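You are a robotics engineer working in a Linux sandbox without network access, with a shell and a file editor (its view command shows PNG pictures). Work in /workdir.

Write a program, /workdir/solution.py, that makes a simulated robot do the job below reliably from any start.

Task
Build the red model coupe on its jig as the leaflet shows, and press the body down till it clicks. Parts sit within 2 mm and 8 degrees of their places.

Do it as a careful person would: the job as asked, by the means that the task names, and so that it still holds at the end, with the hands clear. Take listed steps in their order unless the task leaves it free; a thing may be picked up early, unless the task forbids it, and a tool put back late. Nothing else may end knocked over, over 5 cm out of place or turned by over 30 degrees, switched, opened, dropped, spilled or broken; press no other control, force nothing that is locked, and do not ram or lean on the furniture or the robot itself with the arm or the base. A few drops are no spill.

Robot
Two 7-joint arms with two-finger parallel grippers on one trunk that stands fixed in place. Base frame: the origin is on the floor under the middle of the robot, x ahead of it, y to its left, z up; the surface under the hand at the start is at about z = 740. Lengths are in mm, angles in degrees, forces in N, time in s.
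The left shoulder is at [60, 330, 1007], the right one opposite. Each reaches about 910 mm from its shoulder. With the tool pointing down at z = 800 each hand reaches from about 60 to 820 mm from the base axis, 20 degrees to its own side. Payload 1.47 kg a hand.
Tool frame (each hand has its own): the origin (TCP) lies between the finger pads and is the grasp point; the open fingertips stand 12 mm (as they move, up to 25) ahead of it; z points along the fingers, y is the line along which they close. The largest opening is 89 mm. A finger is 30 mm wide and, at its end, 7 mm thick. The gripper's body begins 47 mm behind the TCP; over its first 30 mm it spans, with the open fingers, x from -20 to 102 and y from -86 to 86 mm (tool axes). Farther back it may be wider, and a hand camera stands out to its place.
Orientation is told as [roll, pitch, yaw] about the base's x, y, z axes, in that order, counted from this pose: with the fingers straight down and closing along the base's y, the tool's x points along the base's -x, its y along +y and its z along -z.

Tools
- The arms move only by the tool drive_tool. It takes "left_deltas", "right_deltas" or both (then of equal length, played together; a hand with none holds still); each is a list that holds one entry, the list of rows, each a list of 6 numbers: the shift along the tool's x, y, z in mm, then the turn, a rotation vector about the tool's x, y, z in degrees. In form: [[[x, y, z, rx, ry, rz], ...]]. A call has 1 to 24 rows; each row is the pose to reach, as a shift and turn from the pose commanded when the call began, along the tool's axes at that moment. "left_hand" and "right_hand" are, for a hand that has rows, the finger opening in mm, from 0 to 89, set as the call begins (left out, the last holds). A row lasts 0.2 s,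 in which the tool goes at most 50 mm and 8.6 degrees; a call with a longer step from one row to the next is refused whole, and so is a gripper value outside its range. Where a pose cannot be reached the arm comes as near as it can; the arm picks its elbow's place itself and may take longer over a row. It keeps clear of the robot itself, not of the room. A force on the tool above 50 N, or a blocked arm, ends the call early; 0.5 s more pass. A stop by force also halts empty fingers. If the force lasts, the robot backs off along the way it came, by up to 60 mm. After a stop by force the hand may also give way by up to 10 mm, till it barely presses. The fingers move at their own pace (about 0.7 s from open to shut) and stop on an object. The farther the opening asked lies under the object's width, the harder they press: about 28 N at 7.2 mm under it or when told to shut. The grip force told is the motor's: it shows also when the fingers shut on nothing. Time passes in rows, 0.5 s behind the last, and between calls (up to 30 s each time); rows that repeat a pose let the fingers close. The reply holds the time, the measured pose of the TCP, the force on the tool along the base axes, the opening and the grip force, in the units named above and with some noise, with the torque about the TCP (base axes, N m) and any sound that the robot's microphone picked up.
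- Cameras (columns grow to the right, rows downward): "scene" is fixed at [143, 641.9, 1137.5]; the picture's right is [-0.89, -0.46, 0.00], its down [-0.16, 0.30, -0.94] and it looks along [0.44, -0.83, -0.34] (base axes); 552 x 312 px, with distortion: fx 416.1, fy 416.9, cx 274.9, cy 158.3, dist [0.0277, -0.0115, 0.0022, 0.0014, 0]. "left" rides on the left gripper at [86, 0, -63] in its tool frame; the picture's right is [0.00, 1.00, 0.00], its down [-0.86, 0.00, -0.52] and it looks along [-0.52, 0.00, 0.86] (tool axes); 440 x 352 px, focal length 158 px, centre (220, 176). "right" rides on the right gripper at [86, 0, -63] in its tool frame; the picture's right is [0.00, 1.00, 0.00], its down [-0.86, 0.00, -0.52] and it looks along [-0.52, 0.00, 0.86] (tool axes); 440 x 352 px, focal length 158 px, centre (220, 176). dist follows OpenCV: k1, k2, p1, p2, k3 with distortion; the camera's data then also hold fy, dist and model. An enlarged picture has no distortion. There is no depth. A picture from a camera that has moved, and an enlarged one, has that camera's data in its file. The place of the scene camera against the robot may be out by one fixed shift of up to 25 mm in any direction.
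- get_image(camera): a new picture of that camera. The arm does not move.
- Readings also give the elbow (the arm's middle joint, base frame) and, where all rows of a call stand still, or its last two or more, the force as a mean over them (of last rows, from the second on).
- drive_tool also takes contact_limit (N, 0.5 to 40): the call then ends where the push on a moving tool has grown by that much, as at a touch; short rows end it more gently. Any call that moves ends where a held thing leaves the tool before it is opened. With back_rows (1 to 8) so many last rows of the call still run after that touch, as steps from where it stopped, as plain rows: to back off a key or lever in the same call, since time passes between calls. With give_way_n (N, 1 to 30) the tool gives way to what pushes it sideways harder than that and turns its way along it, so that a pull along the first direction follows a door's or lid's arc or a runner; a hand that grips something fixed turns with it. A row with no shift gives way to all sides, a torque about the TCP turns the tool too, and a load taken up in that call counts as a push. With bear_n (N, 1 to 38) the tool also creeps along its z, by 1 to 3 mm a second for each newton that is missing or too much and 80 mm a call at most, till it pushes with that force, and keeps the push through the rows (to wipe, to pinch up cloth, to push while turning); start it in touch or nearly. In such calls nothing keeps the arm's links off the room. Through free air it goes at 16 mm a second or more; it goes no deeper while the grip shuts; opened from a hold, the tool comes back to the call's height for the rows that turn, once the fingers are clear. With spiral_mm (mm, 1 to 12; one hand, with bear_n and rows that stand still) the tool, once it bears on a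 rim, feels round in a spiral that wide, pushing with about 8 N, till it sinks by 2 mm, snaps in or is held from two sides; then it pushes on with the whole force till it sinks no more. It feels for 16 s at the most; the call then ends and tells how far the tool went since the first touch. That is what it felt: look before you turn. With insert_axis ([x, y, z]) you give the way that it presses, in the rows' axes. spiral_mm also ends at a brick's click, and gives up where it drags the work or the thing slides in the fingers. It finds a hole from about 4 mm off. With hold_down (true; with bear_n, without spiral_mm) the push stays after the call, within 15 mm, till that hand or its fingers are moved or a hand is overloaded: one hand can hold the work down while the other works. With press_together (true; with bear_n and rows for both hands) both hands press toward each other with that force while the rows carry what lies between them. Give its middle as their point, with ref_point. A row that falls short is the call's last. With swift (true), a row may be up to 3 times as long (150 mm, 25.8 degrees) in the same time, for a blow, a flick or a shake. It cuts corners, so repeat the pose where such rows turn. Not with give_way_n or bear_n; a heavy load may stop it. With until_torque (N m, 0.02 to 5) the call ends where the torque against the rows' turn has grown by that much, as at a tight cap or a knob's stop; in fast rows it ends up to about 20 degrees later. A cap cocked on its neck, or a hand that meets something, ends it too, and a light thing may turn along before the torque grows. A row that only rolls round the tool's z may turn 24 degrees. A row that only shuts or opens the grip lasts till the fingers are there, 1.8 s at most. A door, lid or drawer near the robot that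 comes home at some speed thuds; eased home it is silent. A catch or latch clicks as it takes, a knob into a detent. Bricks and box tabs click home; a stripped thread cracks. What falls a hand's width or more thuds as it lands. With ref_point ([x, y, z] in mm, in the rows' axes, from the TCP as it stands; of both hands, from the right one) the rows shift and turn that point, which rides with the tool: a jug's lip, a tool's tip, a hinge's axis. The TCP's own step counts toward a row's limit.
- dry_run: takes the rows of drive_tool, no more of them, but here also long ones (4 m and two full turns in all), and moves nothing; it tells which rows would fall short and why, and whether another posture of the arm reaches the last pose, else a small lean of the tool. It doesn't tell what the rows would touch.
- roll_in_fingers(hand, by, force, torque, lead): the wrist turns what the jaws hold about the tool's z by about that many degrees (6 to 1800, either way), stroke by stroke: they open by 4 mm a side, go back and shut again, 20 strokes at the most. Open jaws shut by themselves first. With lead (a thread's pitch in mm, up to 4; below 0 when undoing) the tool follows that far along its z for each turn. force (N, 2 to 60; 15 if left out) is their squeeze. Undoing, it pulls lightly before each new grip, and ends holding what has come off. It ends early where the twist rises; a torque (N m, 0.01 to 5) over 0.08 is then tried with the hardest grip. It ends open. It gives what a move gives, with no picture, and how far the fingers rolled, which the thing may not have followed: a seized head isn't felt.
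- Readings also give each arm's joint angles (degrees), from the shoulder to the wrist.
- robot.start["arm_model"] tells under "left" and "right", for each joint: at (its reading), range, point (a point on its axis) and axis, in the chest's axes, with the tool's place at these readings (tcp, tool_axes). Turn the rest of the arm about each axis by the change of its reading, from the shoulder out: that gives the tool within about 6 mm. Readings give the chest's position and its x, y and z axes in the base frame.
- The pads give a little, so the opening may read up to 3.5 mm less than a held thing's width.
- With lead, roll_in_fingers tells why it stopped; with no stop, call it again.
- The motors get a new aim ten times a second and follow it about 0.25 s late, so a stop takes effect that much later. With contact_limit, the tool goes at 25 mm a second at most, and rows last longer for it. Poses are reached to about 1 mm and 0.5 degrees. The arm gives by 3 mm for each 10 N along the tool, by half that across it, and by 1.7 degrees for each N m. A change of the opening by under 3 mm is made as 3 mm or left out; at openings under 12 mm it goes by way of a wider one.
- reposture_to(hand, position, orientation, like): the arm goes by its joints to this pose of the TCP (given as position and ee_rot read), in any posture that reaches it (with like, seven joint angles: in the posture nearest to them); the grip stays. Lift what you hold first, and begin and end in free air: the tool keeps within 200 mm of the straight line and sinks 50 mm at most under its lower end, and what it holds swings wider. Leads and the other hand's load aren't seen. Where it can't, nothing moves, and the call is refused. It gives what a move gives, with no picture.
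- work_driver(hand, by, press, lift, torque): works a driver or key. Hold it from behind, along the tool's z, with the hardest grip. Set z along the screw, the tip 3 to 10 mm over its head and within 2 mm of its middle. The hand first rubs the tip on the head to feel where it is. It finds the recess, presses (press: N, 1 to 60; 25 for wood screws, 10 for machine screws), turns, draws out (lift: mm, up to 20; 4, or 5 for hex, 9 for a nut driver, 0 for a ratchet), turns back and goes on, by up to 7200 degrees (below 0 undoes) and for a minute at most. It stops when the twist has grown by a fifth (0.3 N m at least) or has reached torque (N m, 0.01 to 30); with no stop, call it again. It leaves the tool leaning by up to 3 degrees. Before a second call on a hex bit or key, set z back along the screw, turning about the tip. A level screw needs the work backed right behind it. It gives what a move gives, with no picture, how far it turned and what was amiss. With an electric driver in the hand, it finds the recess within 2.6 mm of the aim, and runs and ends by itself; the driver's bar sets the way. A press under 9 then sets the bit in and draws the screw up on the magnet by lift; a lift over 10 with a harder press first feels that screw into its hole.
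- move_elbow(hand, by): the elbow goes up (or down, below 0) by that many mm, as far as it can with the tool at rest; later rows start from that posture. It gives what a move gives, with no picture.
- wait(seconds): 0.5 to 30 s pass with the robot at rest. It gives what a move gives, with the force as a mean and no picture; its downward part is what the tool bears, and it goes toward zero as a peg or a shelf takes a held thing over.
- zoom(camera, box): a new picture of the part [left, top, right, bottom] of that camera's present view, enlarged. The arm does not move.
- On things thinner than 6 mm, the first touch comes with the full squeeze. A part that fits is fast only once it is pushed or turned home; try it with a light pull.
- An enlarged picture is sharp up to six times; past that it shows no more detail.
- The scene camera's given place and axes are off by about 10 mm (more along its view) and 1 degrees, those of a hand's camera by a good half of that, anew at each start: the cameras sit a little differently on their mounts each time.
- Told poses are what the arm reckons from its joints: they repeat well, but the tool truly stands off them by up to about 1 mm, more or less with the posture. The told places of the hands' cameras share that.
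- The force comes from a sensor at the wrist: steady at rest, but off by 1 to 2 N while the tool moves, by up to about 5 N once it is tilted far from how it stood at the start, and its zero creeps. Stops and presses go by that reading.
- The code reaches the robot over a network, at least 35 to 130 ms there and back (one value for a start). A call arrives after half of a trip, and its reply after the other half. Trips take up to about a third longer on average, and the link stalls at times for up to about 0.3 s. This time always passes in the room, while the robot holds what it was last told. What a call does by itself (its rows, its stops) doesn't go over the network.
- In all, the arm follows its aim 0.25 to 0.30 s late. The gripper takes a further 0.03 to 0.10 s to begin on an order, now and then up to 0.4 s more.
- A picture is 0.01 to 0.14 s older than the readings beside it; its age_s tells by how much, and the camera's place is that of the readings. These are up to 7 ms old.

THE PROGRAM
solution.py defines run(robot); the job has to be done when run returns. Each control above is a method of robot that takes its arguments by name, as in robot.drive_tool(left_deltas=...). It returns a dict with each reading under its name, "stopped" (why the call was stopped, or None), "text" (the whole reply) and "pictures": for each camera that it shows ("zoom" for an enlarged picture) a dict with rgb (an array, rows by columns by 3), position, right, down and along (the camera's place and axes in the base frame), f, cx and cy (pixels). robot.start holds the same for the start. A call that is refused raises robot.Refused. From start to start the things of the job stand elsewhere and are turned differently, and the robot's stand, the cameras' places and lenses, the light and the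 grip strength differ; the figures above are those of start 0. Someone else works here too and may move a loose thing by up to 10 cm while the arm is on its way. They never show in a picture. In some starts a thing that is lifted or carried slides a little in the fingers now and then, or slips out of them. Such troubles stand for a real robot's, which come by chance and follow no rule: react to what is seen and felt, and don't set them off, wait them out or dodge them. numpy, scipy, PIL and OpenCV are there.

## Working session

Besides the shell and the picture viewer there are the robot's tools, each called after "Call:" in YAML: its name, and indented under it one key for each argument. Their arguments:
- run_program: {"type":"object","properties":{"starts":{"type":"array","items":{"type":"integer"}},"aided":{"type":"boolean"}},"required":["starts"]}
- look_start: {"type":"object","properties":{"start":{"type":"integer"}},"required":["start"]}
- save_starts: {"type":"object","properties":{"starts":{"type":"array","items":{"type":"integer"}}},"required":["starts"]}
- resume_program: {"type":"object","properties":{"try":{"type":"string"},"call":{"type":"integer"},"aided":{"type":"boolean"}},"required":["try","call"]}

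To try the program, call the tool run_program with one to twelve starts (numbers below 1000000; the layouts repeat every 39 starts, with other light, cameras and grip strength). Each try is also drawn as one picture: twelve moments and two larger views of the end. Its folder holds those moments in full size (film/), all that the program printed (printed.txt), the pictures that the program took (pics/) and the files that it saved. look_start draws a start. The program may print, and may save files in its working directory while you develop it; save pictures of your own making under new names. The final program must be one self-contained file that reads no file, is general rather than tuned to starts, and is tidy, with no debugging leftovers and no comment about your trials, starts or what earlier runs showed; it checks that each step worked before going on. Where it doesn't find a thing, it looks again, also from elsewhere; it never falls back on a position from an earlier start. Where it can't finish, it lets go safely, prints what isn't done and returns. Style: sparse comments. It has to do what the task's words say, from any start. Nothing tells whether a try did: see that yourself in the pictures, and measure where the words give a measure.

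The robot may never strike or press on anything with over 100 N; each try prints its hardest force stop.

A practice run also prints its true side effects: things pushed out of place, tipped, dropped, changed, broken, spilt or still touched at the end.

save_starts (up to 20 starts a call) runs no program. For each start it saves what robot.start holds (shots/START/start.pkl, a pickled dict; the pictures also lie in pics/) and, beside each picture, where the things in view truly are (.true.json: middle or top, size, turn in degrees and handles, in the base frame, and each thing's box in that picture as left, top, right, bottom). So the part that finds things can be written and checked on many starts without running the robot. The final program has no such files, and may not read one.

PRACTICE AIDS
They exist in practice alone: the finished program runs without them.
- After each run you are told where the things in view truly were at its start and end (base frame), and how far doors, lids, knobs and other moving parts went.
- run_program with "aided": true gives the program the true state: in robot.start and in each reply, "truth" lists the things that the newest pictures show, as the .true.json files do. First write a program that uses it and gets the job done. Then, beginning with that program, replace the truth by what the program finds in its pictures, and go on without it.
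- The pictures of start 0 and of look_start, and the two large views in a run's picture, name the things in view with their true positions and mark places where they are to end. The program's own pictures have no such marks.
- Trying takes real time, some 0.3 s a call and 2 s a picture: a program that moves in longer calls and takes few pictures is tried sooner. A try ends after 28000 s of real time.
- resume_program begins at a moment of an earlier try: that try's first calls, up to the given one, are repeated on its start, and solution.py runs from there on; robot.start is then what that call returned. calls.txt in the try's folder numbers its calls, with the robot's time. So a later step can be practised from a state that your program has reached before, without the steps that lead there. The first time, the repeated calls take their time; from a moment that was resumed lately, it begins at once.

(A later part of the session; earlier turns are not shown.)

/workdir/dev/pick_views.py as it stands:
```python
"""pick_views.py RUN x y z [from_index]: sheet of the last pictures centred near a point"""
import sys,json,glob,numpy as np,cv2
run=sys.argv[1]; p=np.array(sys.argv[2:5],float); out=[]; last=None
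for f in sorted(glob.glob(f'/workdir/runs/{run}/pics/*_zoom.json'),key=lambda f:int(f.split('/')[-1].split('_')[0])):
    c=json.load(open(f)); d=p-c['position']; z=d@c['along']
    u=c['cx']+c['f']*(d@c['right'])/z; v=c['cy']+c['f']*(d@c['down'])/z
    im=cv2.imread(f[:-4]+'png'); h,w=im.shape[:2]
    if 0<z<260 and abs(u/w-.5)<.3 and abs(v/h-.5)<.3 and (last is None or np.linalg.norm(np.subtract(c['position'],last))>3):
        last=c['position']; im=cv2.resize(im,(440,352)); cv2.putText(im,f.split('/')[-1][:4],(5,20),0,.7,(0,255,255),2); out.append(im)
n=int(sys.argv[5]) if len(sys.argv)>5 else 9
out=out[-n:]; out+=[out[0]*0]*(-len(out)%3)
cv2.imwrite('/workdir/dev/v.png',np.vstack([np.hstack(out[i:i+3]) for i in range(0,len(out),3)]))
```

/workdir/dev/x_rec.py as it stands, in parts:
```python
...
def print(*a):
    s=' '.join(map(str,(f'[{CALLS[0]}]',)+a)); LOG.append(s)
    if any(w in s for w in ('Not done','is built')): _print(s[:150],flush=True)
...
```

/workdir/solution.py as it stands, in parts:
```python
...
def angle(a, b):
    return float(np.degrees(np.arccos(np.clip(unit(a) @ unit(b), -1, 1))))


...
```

View /workdir/dev/v.png

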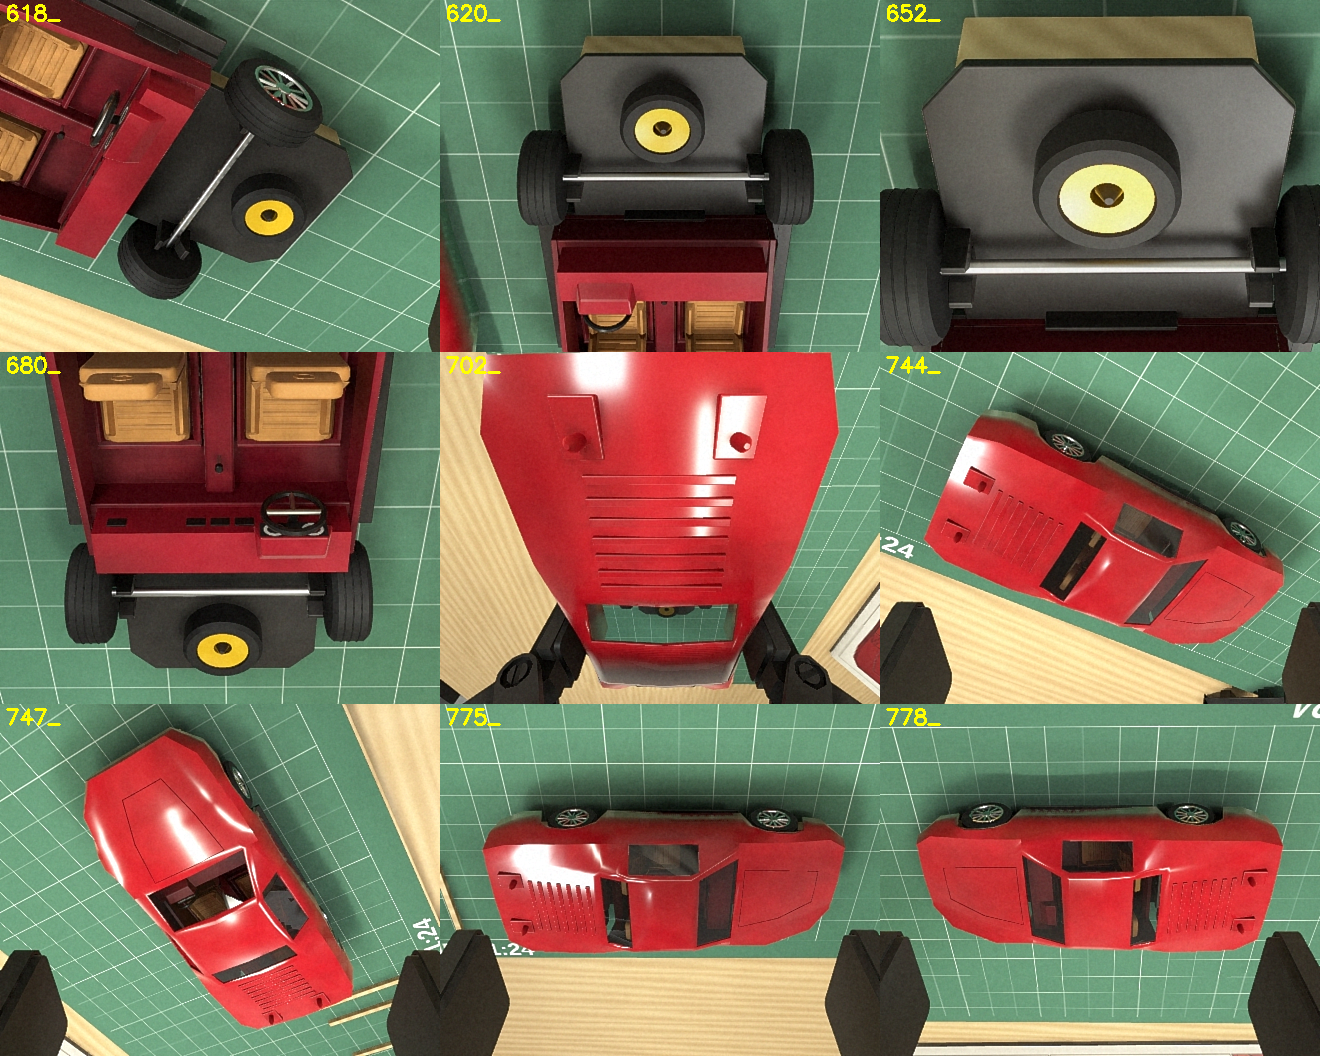

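Call:
run_program:
  starts: [218,221,224,227,230,233]

```text
start 218: the program ran to its end; ended at 1466 s after 805 calls; force stops 0; side effects: none; picture: runs/043_start218/film.png
truly, at the start (base frame, mm): wheel set middle [598.0, 189.0, 763.0], turned -90.0 degrees; wheel set middle [828.0, 274.0, 753.0], turned -122.0 degrees; engine block middle [527.0, 221.0, 757.0], turned 1.0 degrees; intake plenum middle [650.0, 277.0, 744.0], turned -13.0 degrees; intake plenum middle [746.0, -206.0, 754.0], turned 105.0 degrees; rear silencer middle [547.0, -136.0, 756.0], turned 39.0 degrees; spare wheel middle [570.0, 32.0, 754.0], turned -64.0 degrees; cockpit tub middle [659.0, -272.0, 760.0], turned -2.0 degrees; tan bucket seat middle [765.0, -380.0, 756.0], turned 179.0 degrees; tan bucket seat middle [660.0, -370.0, 756.0], turned 37.0 degrees; cockpit dashboard middle [593.0, -361.0, 747.0], turned -51.0 degrees; rear wing middle [508.0, -264.0, 748.0], turned -24.0 degrees; coupe body middle [742.0, -45.0, 770.0], turned -90.0 degrees; black floor pan middle [630.0, -45.0, 769.0], turned -90.0 degrees; coupe project board middle [670.0, -45.0, 753.0], turned -90.0 degrees
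truly, at the end (base frame, mm): wheel set middle [629.0, 8.0, 772.0], turned -90.0 degrees; wheel set middle [630.0, -99.0, 772.0], turned -90.0 degrees; engine block middle [630.0, 10.0, 778.0], turned -90.0 degrees; intake plenum middle [619.0, 9.0, 787.0], turned 90.0 degrees; intake plenum middle [639.0, 9.0, 787.0], turned 90.0 degrees; rear silencer middle [630.0, 39.0, 774.0], turned -91.0 degrees; spare wheel middle [630.0, -119.0, 772.0], turned -112.0 degrees; cockpit tub middle [630.0, -47.0, 778.0], turned -90.0 degrees; tan bucket seat middle [613.0, -35.0, 786.0], turned -90.0 degrees; tan bucket seat middle [645.0, -35.0, 786.0], turned -90.0 degrees; cockpit dashboard middle [630.0, -69.0, 785.0], turned -90.0 degrees; rear wing middle [630.0, 37.0, 804.0], turned -89.0 degrees; coupe body middle [630.0, -45.0, 786.0], turned -90.0 degrees
The coupe is built and its body has clicked home.

start 221: the program ran to its end; ended at 1719 s after 927 calls; force stops 0; side effects: none; picture: runs/043_start221/film.png
truly, at the start (base frame, mm): wheel set middle [542.0, 191.0, 759.0], turned -99.0 degrees; wheel set middle [598.0, 64.0, 763.0], turned -90.0 degrees; engine block middle [694.0, 239.0, 750.0], turned 63.0 degrees; intake plenum middle [589.0, -37.0, 754.0], turned 27.0 degrees; intake plenum middle [748.0, 48.0, 754.0], turned -54.0 degrees; rear silencer middle [525.0, -157.0, 754.0], turned 68.0 degrees; spare wheel middle [559.0, -103.0, 754.0], turned 174.0 degrees; cockpit tub middle [733.0, -326.0, 760.0], turned -117.0 degrees; tan bucket seat middle [682.0, -240.0, 766.0], turned -145.0 degrees; tan bucket seat middle [693.0, -409.0, 756.0], turned -109.0 degrees; cockpit dashboard middle [560.0, -297.0, 757.0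], turned -35.0 degrees; rear wing middle [790.0, -427.0, 746.0], turned 6.0 degrees; coupe body middle [759.0, -106.0, 770.0], turned 81.0 degrees; black floor pan middle [630.0, -95.0, 769.0], turned -90.0 degrees; coupe project board middle [670.0, -95.0, 753.0], turned -90.0 degrees
truly, at the end (base frame, mm): wheel set middle [630.0, -150.0, 772.0], turned -90.0 degrees; wheel set middle [629.0, -43.0, 772.0], turned -90.0 degrees; engine block middle [630.0, -40.0, 778.0], turned -91.0 degrees; intake plenum middle [640.0, -41.0, 787.0], turned 89.0 degrees; intake plenum middle [620.0, -41.0, 787.0], turned -90.0 degrees; rear silencer middle [630.0, -12.0, 774.0], turned -91.0 degrees; spare wheel middle [630.0, -169.0, 772.0], turned -159.0 degrees; cockpit tub middle [630.0, -96.0, 778.0], turned -90.0 degrees; tan bucket seat middle [614.0, -85.0, 786.0], turned -90.0 degrees; tan bucket seat middle [646.0, -85.0, 786.0], turned -89.0 degrees; cockpit dashboard middle [630.0, -119.0, 785.0], turned -90.0 degrees; rear wing middle [629.0, -13.0, 804.0], turned -90.0 degrees; coupe body middle [630.0, -95.0, 786.0], turned -90.0 degrees
Trying again: the right arm was stopped on its way.
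The wheel set has slipped out of the fingers.
Trying again: the left arm was stopped on its way.
The engine has slipped out of the fingers.
The coupe is built and its body has clicked home.

start 224: the program ran to its end; ended at 1593 s after 821 calls; force stops 0; side effects: none; picture: runs/043_start224/film.png
truly, at the start (base frame, mm): wheel set middle [608.0, 201.0, 759.0], turned 18.0 degrees; wheel set middle [569.0, -64.0, 759.0], turned 150.0 degrees; engine block middle [561.0, 115.0, 755.0], turned 6.0 degrees; intake plenum middle [640.0, -48.0, 754.0], turned 110.0 degrees; intake plenum middle [875.0, -105.0, 745.0], turned -98.0 degrees; rear silencer middle [678.0, 236.0, 746.0], turned -89.0 degrees; spare wheel middle [575.0, -221.0, 751.0], turned 92.0 degrees; cockpit tub middle [786.0, -403.0, 758.0], turned -23.0 degrees; tan bucket seat middle [686.0, -211.0, 766.0], turned 0.0 degrees; tan bucket seat middle [583.0, -144.0, 766.0], turned 149.0 degrees; cockpit dashboard middle [669.0, -300.0, 757.0], turned 105.0 degrees; rear wing middle [560.0, -373.0, 746.0], turned -168.0 degrees; coupe body middle [792.0, -95.0, 770.0], turned -90.0 degrees; black floor pan middle [680.0, -95.0, 769.0], turned -90.0 degrees
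truly, at the end (base frame, mm): wheel set middle [679.0, -43.0, 772.0], turned -90.0 degrees; wheel set middle [679.0, -150.0, 772.0], turned 90.0 degrees; engine block middle [679.0, -41.0, 778.0], turned -90.0 degrees; intake plenum middle [670.0, -41.0, 787.0], turned 90.0 degrees; rear silencer middle [680.0, -12.0, 774.0], turned -90.0 degrees; spare wheel middle [680.0, -169.0, 772.0], turned 22.0 degrees; cockpit tub middle [680.0, -97.0, 778.0], turned -90.0 degrees; tan bucket seat middle [663.0, -86.0, 786.0], turned -90.0 degrees; tan bucket seat middle [696.0, -85.0, 786.0], turned -90.0 degrees; cockpit dashboard middle [680.0, -120.0, 785.0], turned -90.0 degrees; rear wing middle [679.0, -14.0, 804.0], turned -90.0 degrees; coupe body middle [680.0, -96.0, 786.0], turned -90.0 degrees
The coupe is built and its body has clicked home.

start 227: the program ran to its end; ended at 1516 s after 785 calls; force stops 0; side effects: none; picture: runs/043_start227/film.png
truly, at the start (base frame, mm): wheel set middle [547.0, 280.0, 763.0], turned -118.0 degrees; wheel set middle [492.0, -138.0, 759.0], turned -133.0 degrees; engine block middle [456.0, 111.0, 751.0], turned -152.0 degrees; intake plenum middle [616.0, 282.0, 754.0], turned -169.0 degrees; intake plenum middle [707.0, -131.0, 754.0], turned 82.0 degrees; rear silencer middle [667.0, 226.0, 756.0], turned 142.0 degrees; spare wheel middle [671.0, -313.0, 744.0], turned -3.0 degrees; cockpit tub middle [643.0, -227.0, 760.0], turned 160.0 degrees; tan bucket seat middle [500.0, 10.0, 766.0], turned 77.0 degrees; tan bucket seat middle [461.0, -210.0, 756.0], turned 172.0 degrees; cockpit dashboard middle [548.0, -306.0, 754.0], turned 26.0 degrees; rear wing middle [463.0, -322.0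, 746.0], turned -31.0 degrees; coupe body middle [686.0, 35.0, 770.0], turned -91.0 degrees; black floor pan middle [580.0, 5.0, 769.0], turned -90.0 degrees; coupe project board middle [620.0, 5.0, 753.0], turned -90.0 degrees
truly, at the end (base frame, mm): wheel set middle [580.0, 58.0, 772.0], turned -90.0 degrees; wheel set middle [579.0, -49.0, 772.0], turned -90.0 degrees; engine block middle [579.0, 60.0, 778.0], turned -89.0 degrees; intake plenum middle [569.0, 59.0, 787.0], turned -90.0 degrees; intake plenum middle [589.0, 59.0, 787.0], turned 91.0 degrees; rear silencer middle [579.0, 89.0, 774.0], turned -90.0 degrees; spare wheel middle [580.0, -68.0, 772.0], turned 15.0 degrees; cockpit tub middle [579.0, 4.0, 778.0], turned -90.0 degrees; tan bucket seat middle [563.0, 15.0, 786.0], turned -90.0 degrees; tan bucket seat middle [595.0, 15.0, 786.0], turned -90.0 degrees; cockpit dashboard middle [579.0, -18.0, 785.0], turned -90.0 degrees; rear wing middle [579.0, 87.0, 804.0], turned -90.0 degrees; coupe body middle [580.0, 5.0, 786.0], turned -90.0 degrees
Trying again: the seat is no longer held.
The seat has slipped out of the fingers.
The coupe is built and its body has clicked home.

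start 230: the program ran to its end; ended at 1339 s after 670 calls; force stops 0; side effects: none; picture: runs/043_start230/film.png
truly, at the start (base frame, mm): wheel set middle [497.0, 222.0, 759.0], turned -176.0 degrees; wheel set middle [468.0, -29.0, 758.0], turned 24.0 degrees; engine block middle [646.0, 214.0, 754.0], turned -1.0 degrees; intake plenum middle [606.0, 203.0, 753.0], turned 75.0 degrees; intake plenum middle [747.0, 54.0, 754.0], turned -122.0 degrees; rear silencer middle [655.0, 29.0, 756.0], turned 71.0 degrees; spare wheel middle [504.0, -127.0, 754.0], turned 143.0 degrees; cockpit tub middle [695.0, -368.0, 760.0], turned 13.0 degrees; tan bucket seat middle [467.0, -85.0, 762.0], turned 167.0 degrees; tan bucket seat middle [772.0, -386.0, 756.0], turned 72.0 degrees; cockpit dashboard middle [556.0, -311.0, 757.0], turned 18.0 degrees; rear wing middle [479.0, -425.0, 746.0], turned -81.0 degrees; coupe body middle [692.0, -95.0, 770.0], turned -90.0 degrees; black floor pan middle [580.0, -95.0, 769.0], turned -90.0 degrees; coupe project board middle [620.0, -95.0, 753.0], turned -90.0 degrees
truly, at the end (base frame, mm): wheel set middle [579.0, -150.0, 772.0], turned -90.0 degrees; wheel set middle [579.0, -43.0, 772.0], turned 90.0 degrees; engine block middle [579.0, -40.0, 778.0], turned -90.0 degrees; intake plenum middle [589.0, -41.0, 787.0], turned 90.0 degrees; intake plenum middle [569.0, -41.0, 787.0], turned 90.0 degrees; rear silencer middle [579.0, -12.0, 774.0], turned -90.0 degrees; spare wheel middle [579.0, -169.0, 772.0], turned 147.0 degrees; cockpit tub middle [579.0, -97.0, 778.0], turned -90.0 degrees; tan bucket seat middle [595.0, -86.0, 786.0], turned -89.0 degrees; tan bucket seat middle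 [563.0, -86.0, 786.0], turned -91.0 degrees; cockpit dashboard middle [579.0, -120.0, 785.0], turned -90.0 degrees; rear wing middle [579.0, -14.0, 804.0], turned -90.0 degrees; coupe body middle [580.0, -96.0, 786.0], turned -90.0 degrees
The coupe is built and its body has clicked home.

start 233: the program ran to its end; ended at 1718 s after 875 calls; force stops 0; side effects: none; picture: runs/043_start233/film.png
truly, at the start (base frame, mm): wheel set middle [545.0, 146.0, 759.0], turned -130.0 degrees; wheel set middle [556.0, 22.0, 763.0], turned 165.0 degrees; engine block middle [802.0, 143.0, 760.0], turned 98.0 degrees; intake plenum middle [610.0, -36.0, 754.0], turned 50.0 degrees; intake plenum middle [768.0, 15.0, 754.0], turned -90.0 degrees; rear silencer middle [708.0, 187.0, 746.0], turned 165.0 degrees; spare wheel middle [577.0, -144.0, 754.0], turned -28.0 degrees; cockpit tub middle [701.0, -426.0, 760.0], turned 106.0 degrees; tan bucket seat middle [838.0, -373.0, 752.0], turned -177.0 degrees; tan bucket seat middle [533.0, -106.0, 766.0], turned 175.0 degrees; cockpit dashboard middle [548.0, -353.0, 757.0], turned -8.0 degrees; rear wing middle [509.0, -167.0, 749.0], turned -114.0 degrees; coupe body middle [742.0, -145.0, 770.0], turned -90.0 degrees; black floor pan middle [630.0, -145.0, 769.0], turned -90.0 degrees; coupe project board middle [670.0, -145.0, 753.0], turned -90.0 degrees
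truly, at the end (base frame, mm): wheel set middle [630.0, -92.0, 772.0], turned -90.0 degrees; wheel set middle [629.0, -200.0, 772.0], turned 90.0 degrees; engine block middle [629.0, -91.0, 778.0], turned -90.0 degrees; intake plenum middle [639.0, -91.0, 787.0], turned 90.0 degrees; intake plenum middle [619.0, -91.0, 787.0], turned -90.0 degrees; rear silencer middle [629.0, -61.0, 774.0], turned -89.0 degrees; spare wheel middle [630.0, -218.0, 772.0], turned 35.0 degrees; cockpit tub middle [630.0, -147.0, 778.0], turned -90.0 degrees; tan bucket seat middle [645.0, -135.0, 786.0], turned -90.0 degrees; tan bucket seat middle [613.0, -135.0, 786.0], turned -90.0 degrees; cockpit dashboard middle [629.0, -169.0, 785.0], turned -90.0 degrees; rear wing middle [630.0, -63.0, 804.0], turned -90.0 degrees; coupe body middle [630.0, -145.0, 786.0], turned -90.0 degrees
The coupe is built and its body has clicked home.
```

```bash
cd /workdir; python3 dev/pick_views.py 043_start224 690 -41 787 15; python3 - <<'EOF'
import cv2
im=cv2.imread('/workdir/dev/v.png'); cv2.imwrite('/workdir/dev/v.png',cv2.resize(im,None,fx=.75,fy=.75,interpolation=cv2.INTER_AREA))
import numpy as np
# order: front axle, rear axle, engine, plenum-, plenum+, silencer, spare, tub, seat-, seat+, dash, wing, body
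ref=np.array([(0,-55),(0,52),(0,55),(-10,54),(10,54),(0,83),(0,-74),(0,-2),(-16,9.5),(16,9.5),(0,-24),(0,82),(0,0)])
N=(np.nan,np.nan)
T={200:[(630,-200),(630,-93),(630,-91),(619,-91),(639,-92),(630,-63),(630,-219),(630,-147),(614,-136),(645,-136),(630,-170),(630,-64),(630,-146)],
203:[(579,-50),(578,57),(579,60),(569,59),(589,59),(579,88),(580,-69),(579,3),(563,15),(595,15),(580,-19),(578,87),(580,5)],
206:[(629,-199),(629,-92),(630,-90),(620,-90),(639,-90),(630,-61),(629,-218),(629,-146),(613,-135),(645,-135),(629,-168),(630,-63),(630,-145)],
209:[(579,-100),(580,7),(580,9),(570,8),(590,8),(579,38),(580,-119),(580,-47),(563,-36),(595,-36),(580,-70),(580,37),(580,-46)],
212:[(630,-150),(628,-43),(630,-41),(620,-41),(640,-42),(630,-12),(630,-170),(630,-97),(614,-86),(645,-86),(630,-119),(629,-14),(630,-96)],
215:[(580,-100),(579,7),(579,9),(570,9),(589,8),(580,38),(580,-119),(580,-47),(564,-35),(595,-35),(580,-69),(579,36),(580,-46)],
218:[(630,-99),(629,8),(630,10),(619,9),(639,9),(630,39),(630,-119),(630,-47),(613,-35),(645,-35),(630,-69),(630,37),(630,-45)],
221:[(630,-150),(629,-43),(630,-40),(620,-41),(640,-41),(630,-12),(630,-169),(630,-96),(614,-85),(646,-85),(630,-119),(629,-13),(630,-95)],
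224:[(679,-150),(679,-43),(679,-41),(670,-41),N,(680,-12),(680,-169),(680,-97),(663,-86),(696,-85),(680,-120),(679,-14),(680,-96)],
227:[(579,-49),(580,58),(579,60),(569,59),(589,59),(579,89),(580,-68),(579,4),(563,15),(595,15),(579,-18),(579,87),(580,5)],
230:[(579,-150),(579,-43),(579,-40),(569,-41),(589,-41),(579,-12),(579,-169),(579,-97),(563,-86),(595,-86),(579,-120),(579,-14),(580,-96)],
233:[(629,-200),(630,-92),(629,-91),(619,-91),(639,-91),(629,-61),(630,-218),(630,-147),(613,-135),(645,-135),(629,-169),(630,-63),(630,-145)]}
for s,p in T.items():
    p=np.array(p)@[1,1j]; r=ref@[1,1j]; k=np.isfinite(p); p,r=p[k]-p[k].mean(),r[k]-r[k].mean()
    w=(p*r.conj()).sum(); w/=abs(w); print(s,'car turn %.1f'%np.degrees(np.angle(w)),'worst part on the car %.1f mm'%abs(p-w*r).max())
EOF
md5sum solution.py runs/04[23]_start*/solution.py | cut -c1-32 | sort | uniq -c
```

```text
200 car turn 0.1 worst part on the car 0.9 mm
203 car turn 0.5 worst part on the car 0.8 mm
206 car turn -0.3 worst part on the car 1.0 mm
209 car turn -0.1 worst part on the car 0.9 mm
212 car turn 0.2 worst part on the car 1.6 mm
215 car turn 0.3 worst part on the car 0.9 mm
218 car turn 0.2 worst part on the car 0.9 mm
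221 car turn 0.2 worst part on the car 0.9 mm
224 car turn 0.2 worst part on the car 0.9 mm
227 car turn 0.1 worst part on the car 1.0 mm
230 car turn 0.0 worst part on the car 1.1 mm
233 car turn 0.1 worst part on the car 1.3 mm
     13 d53fceeb5c3881a5664f353f8f979f7c
```

View /workdir/dev/v.png

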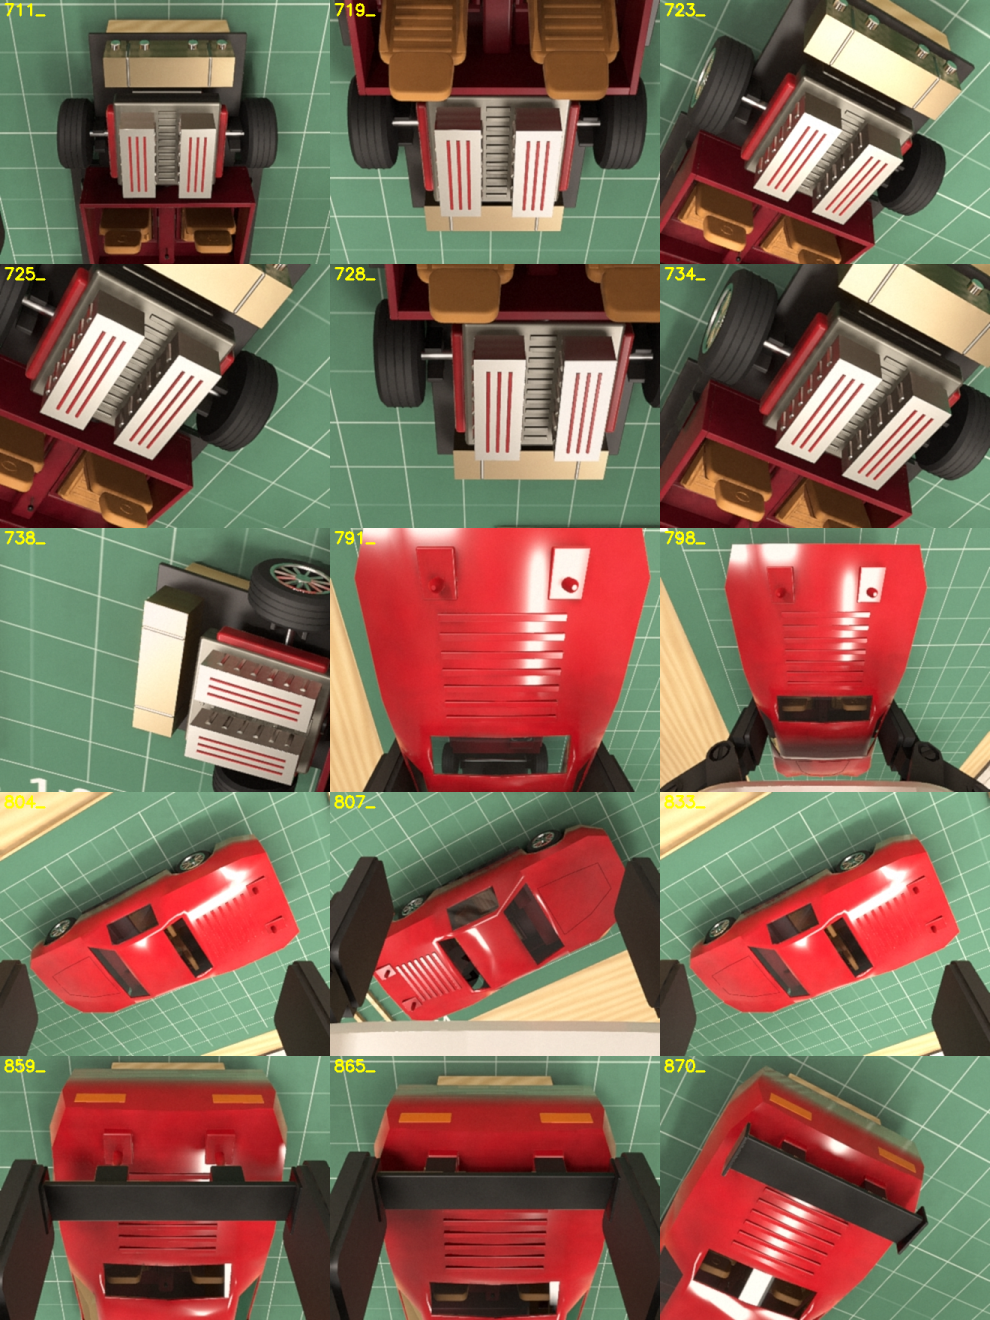

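View /workdir/runs/043_start221/film.png

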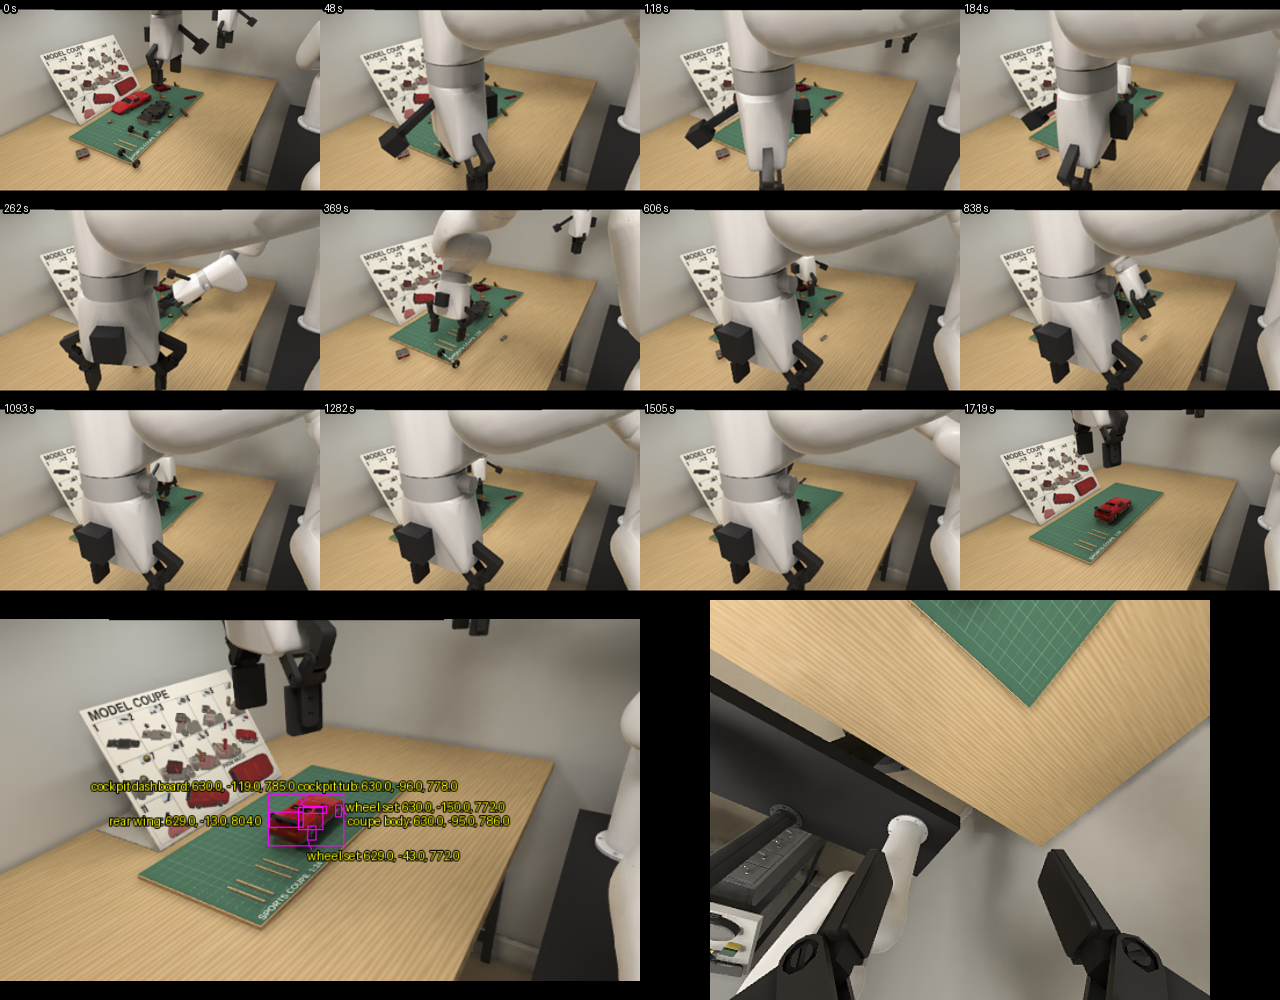

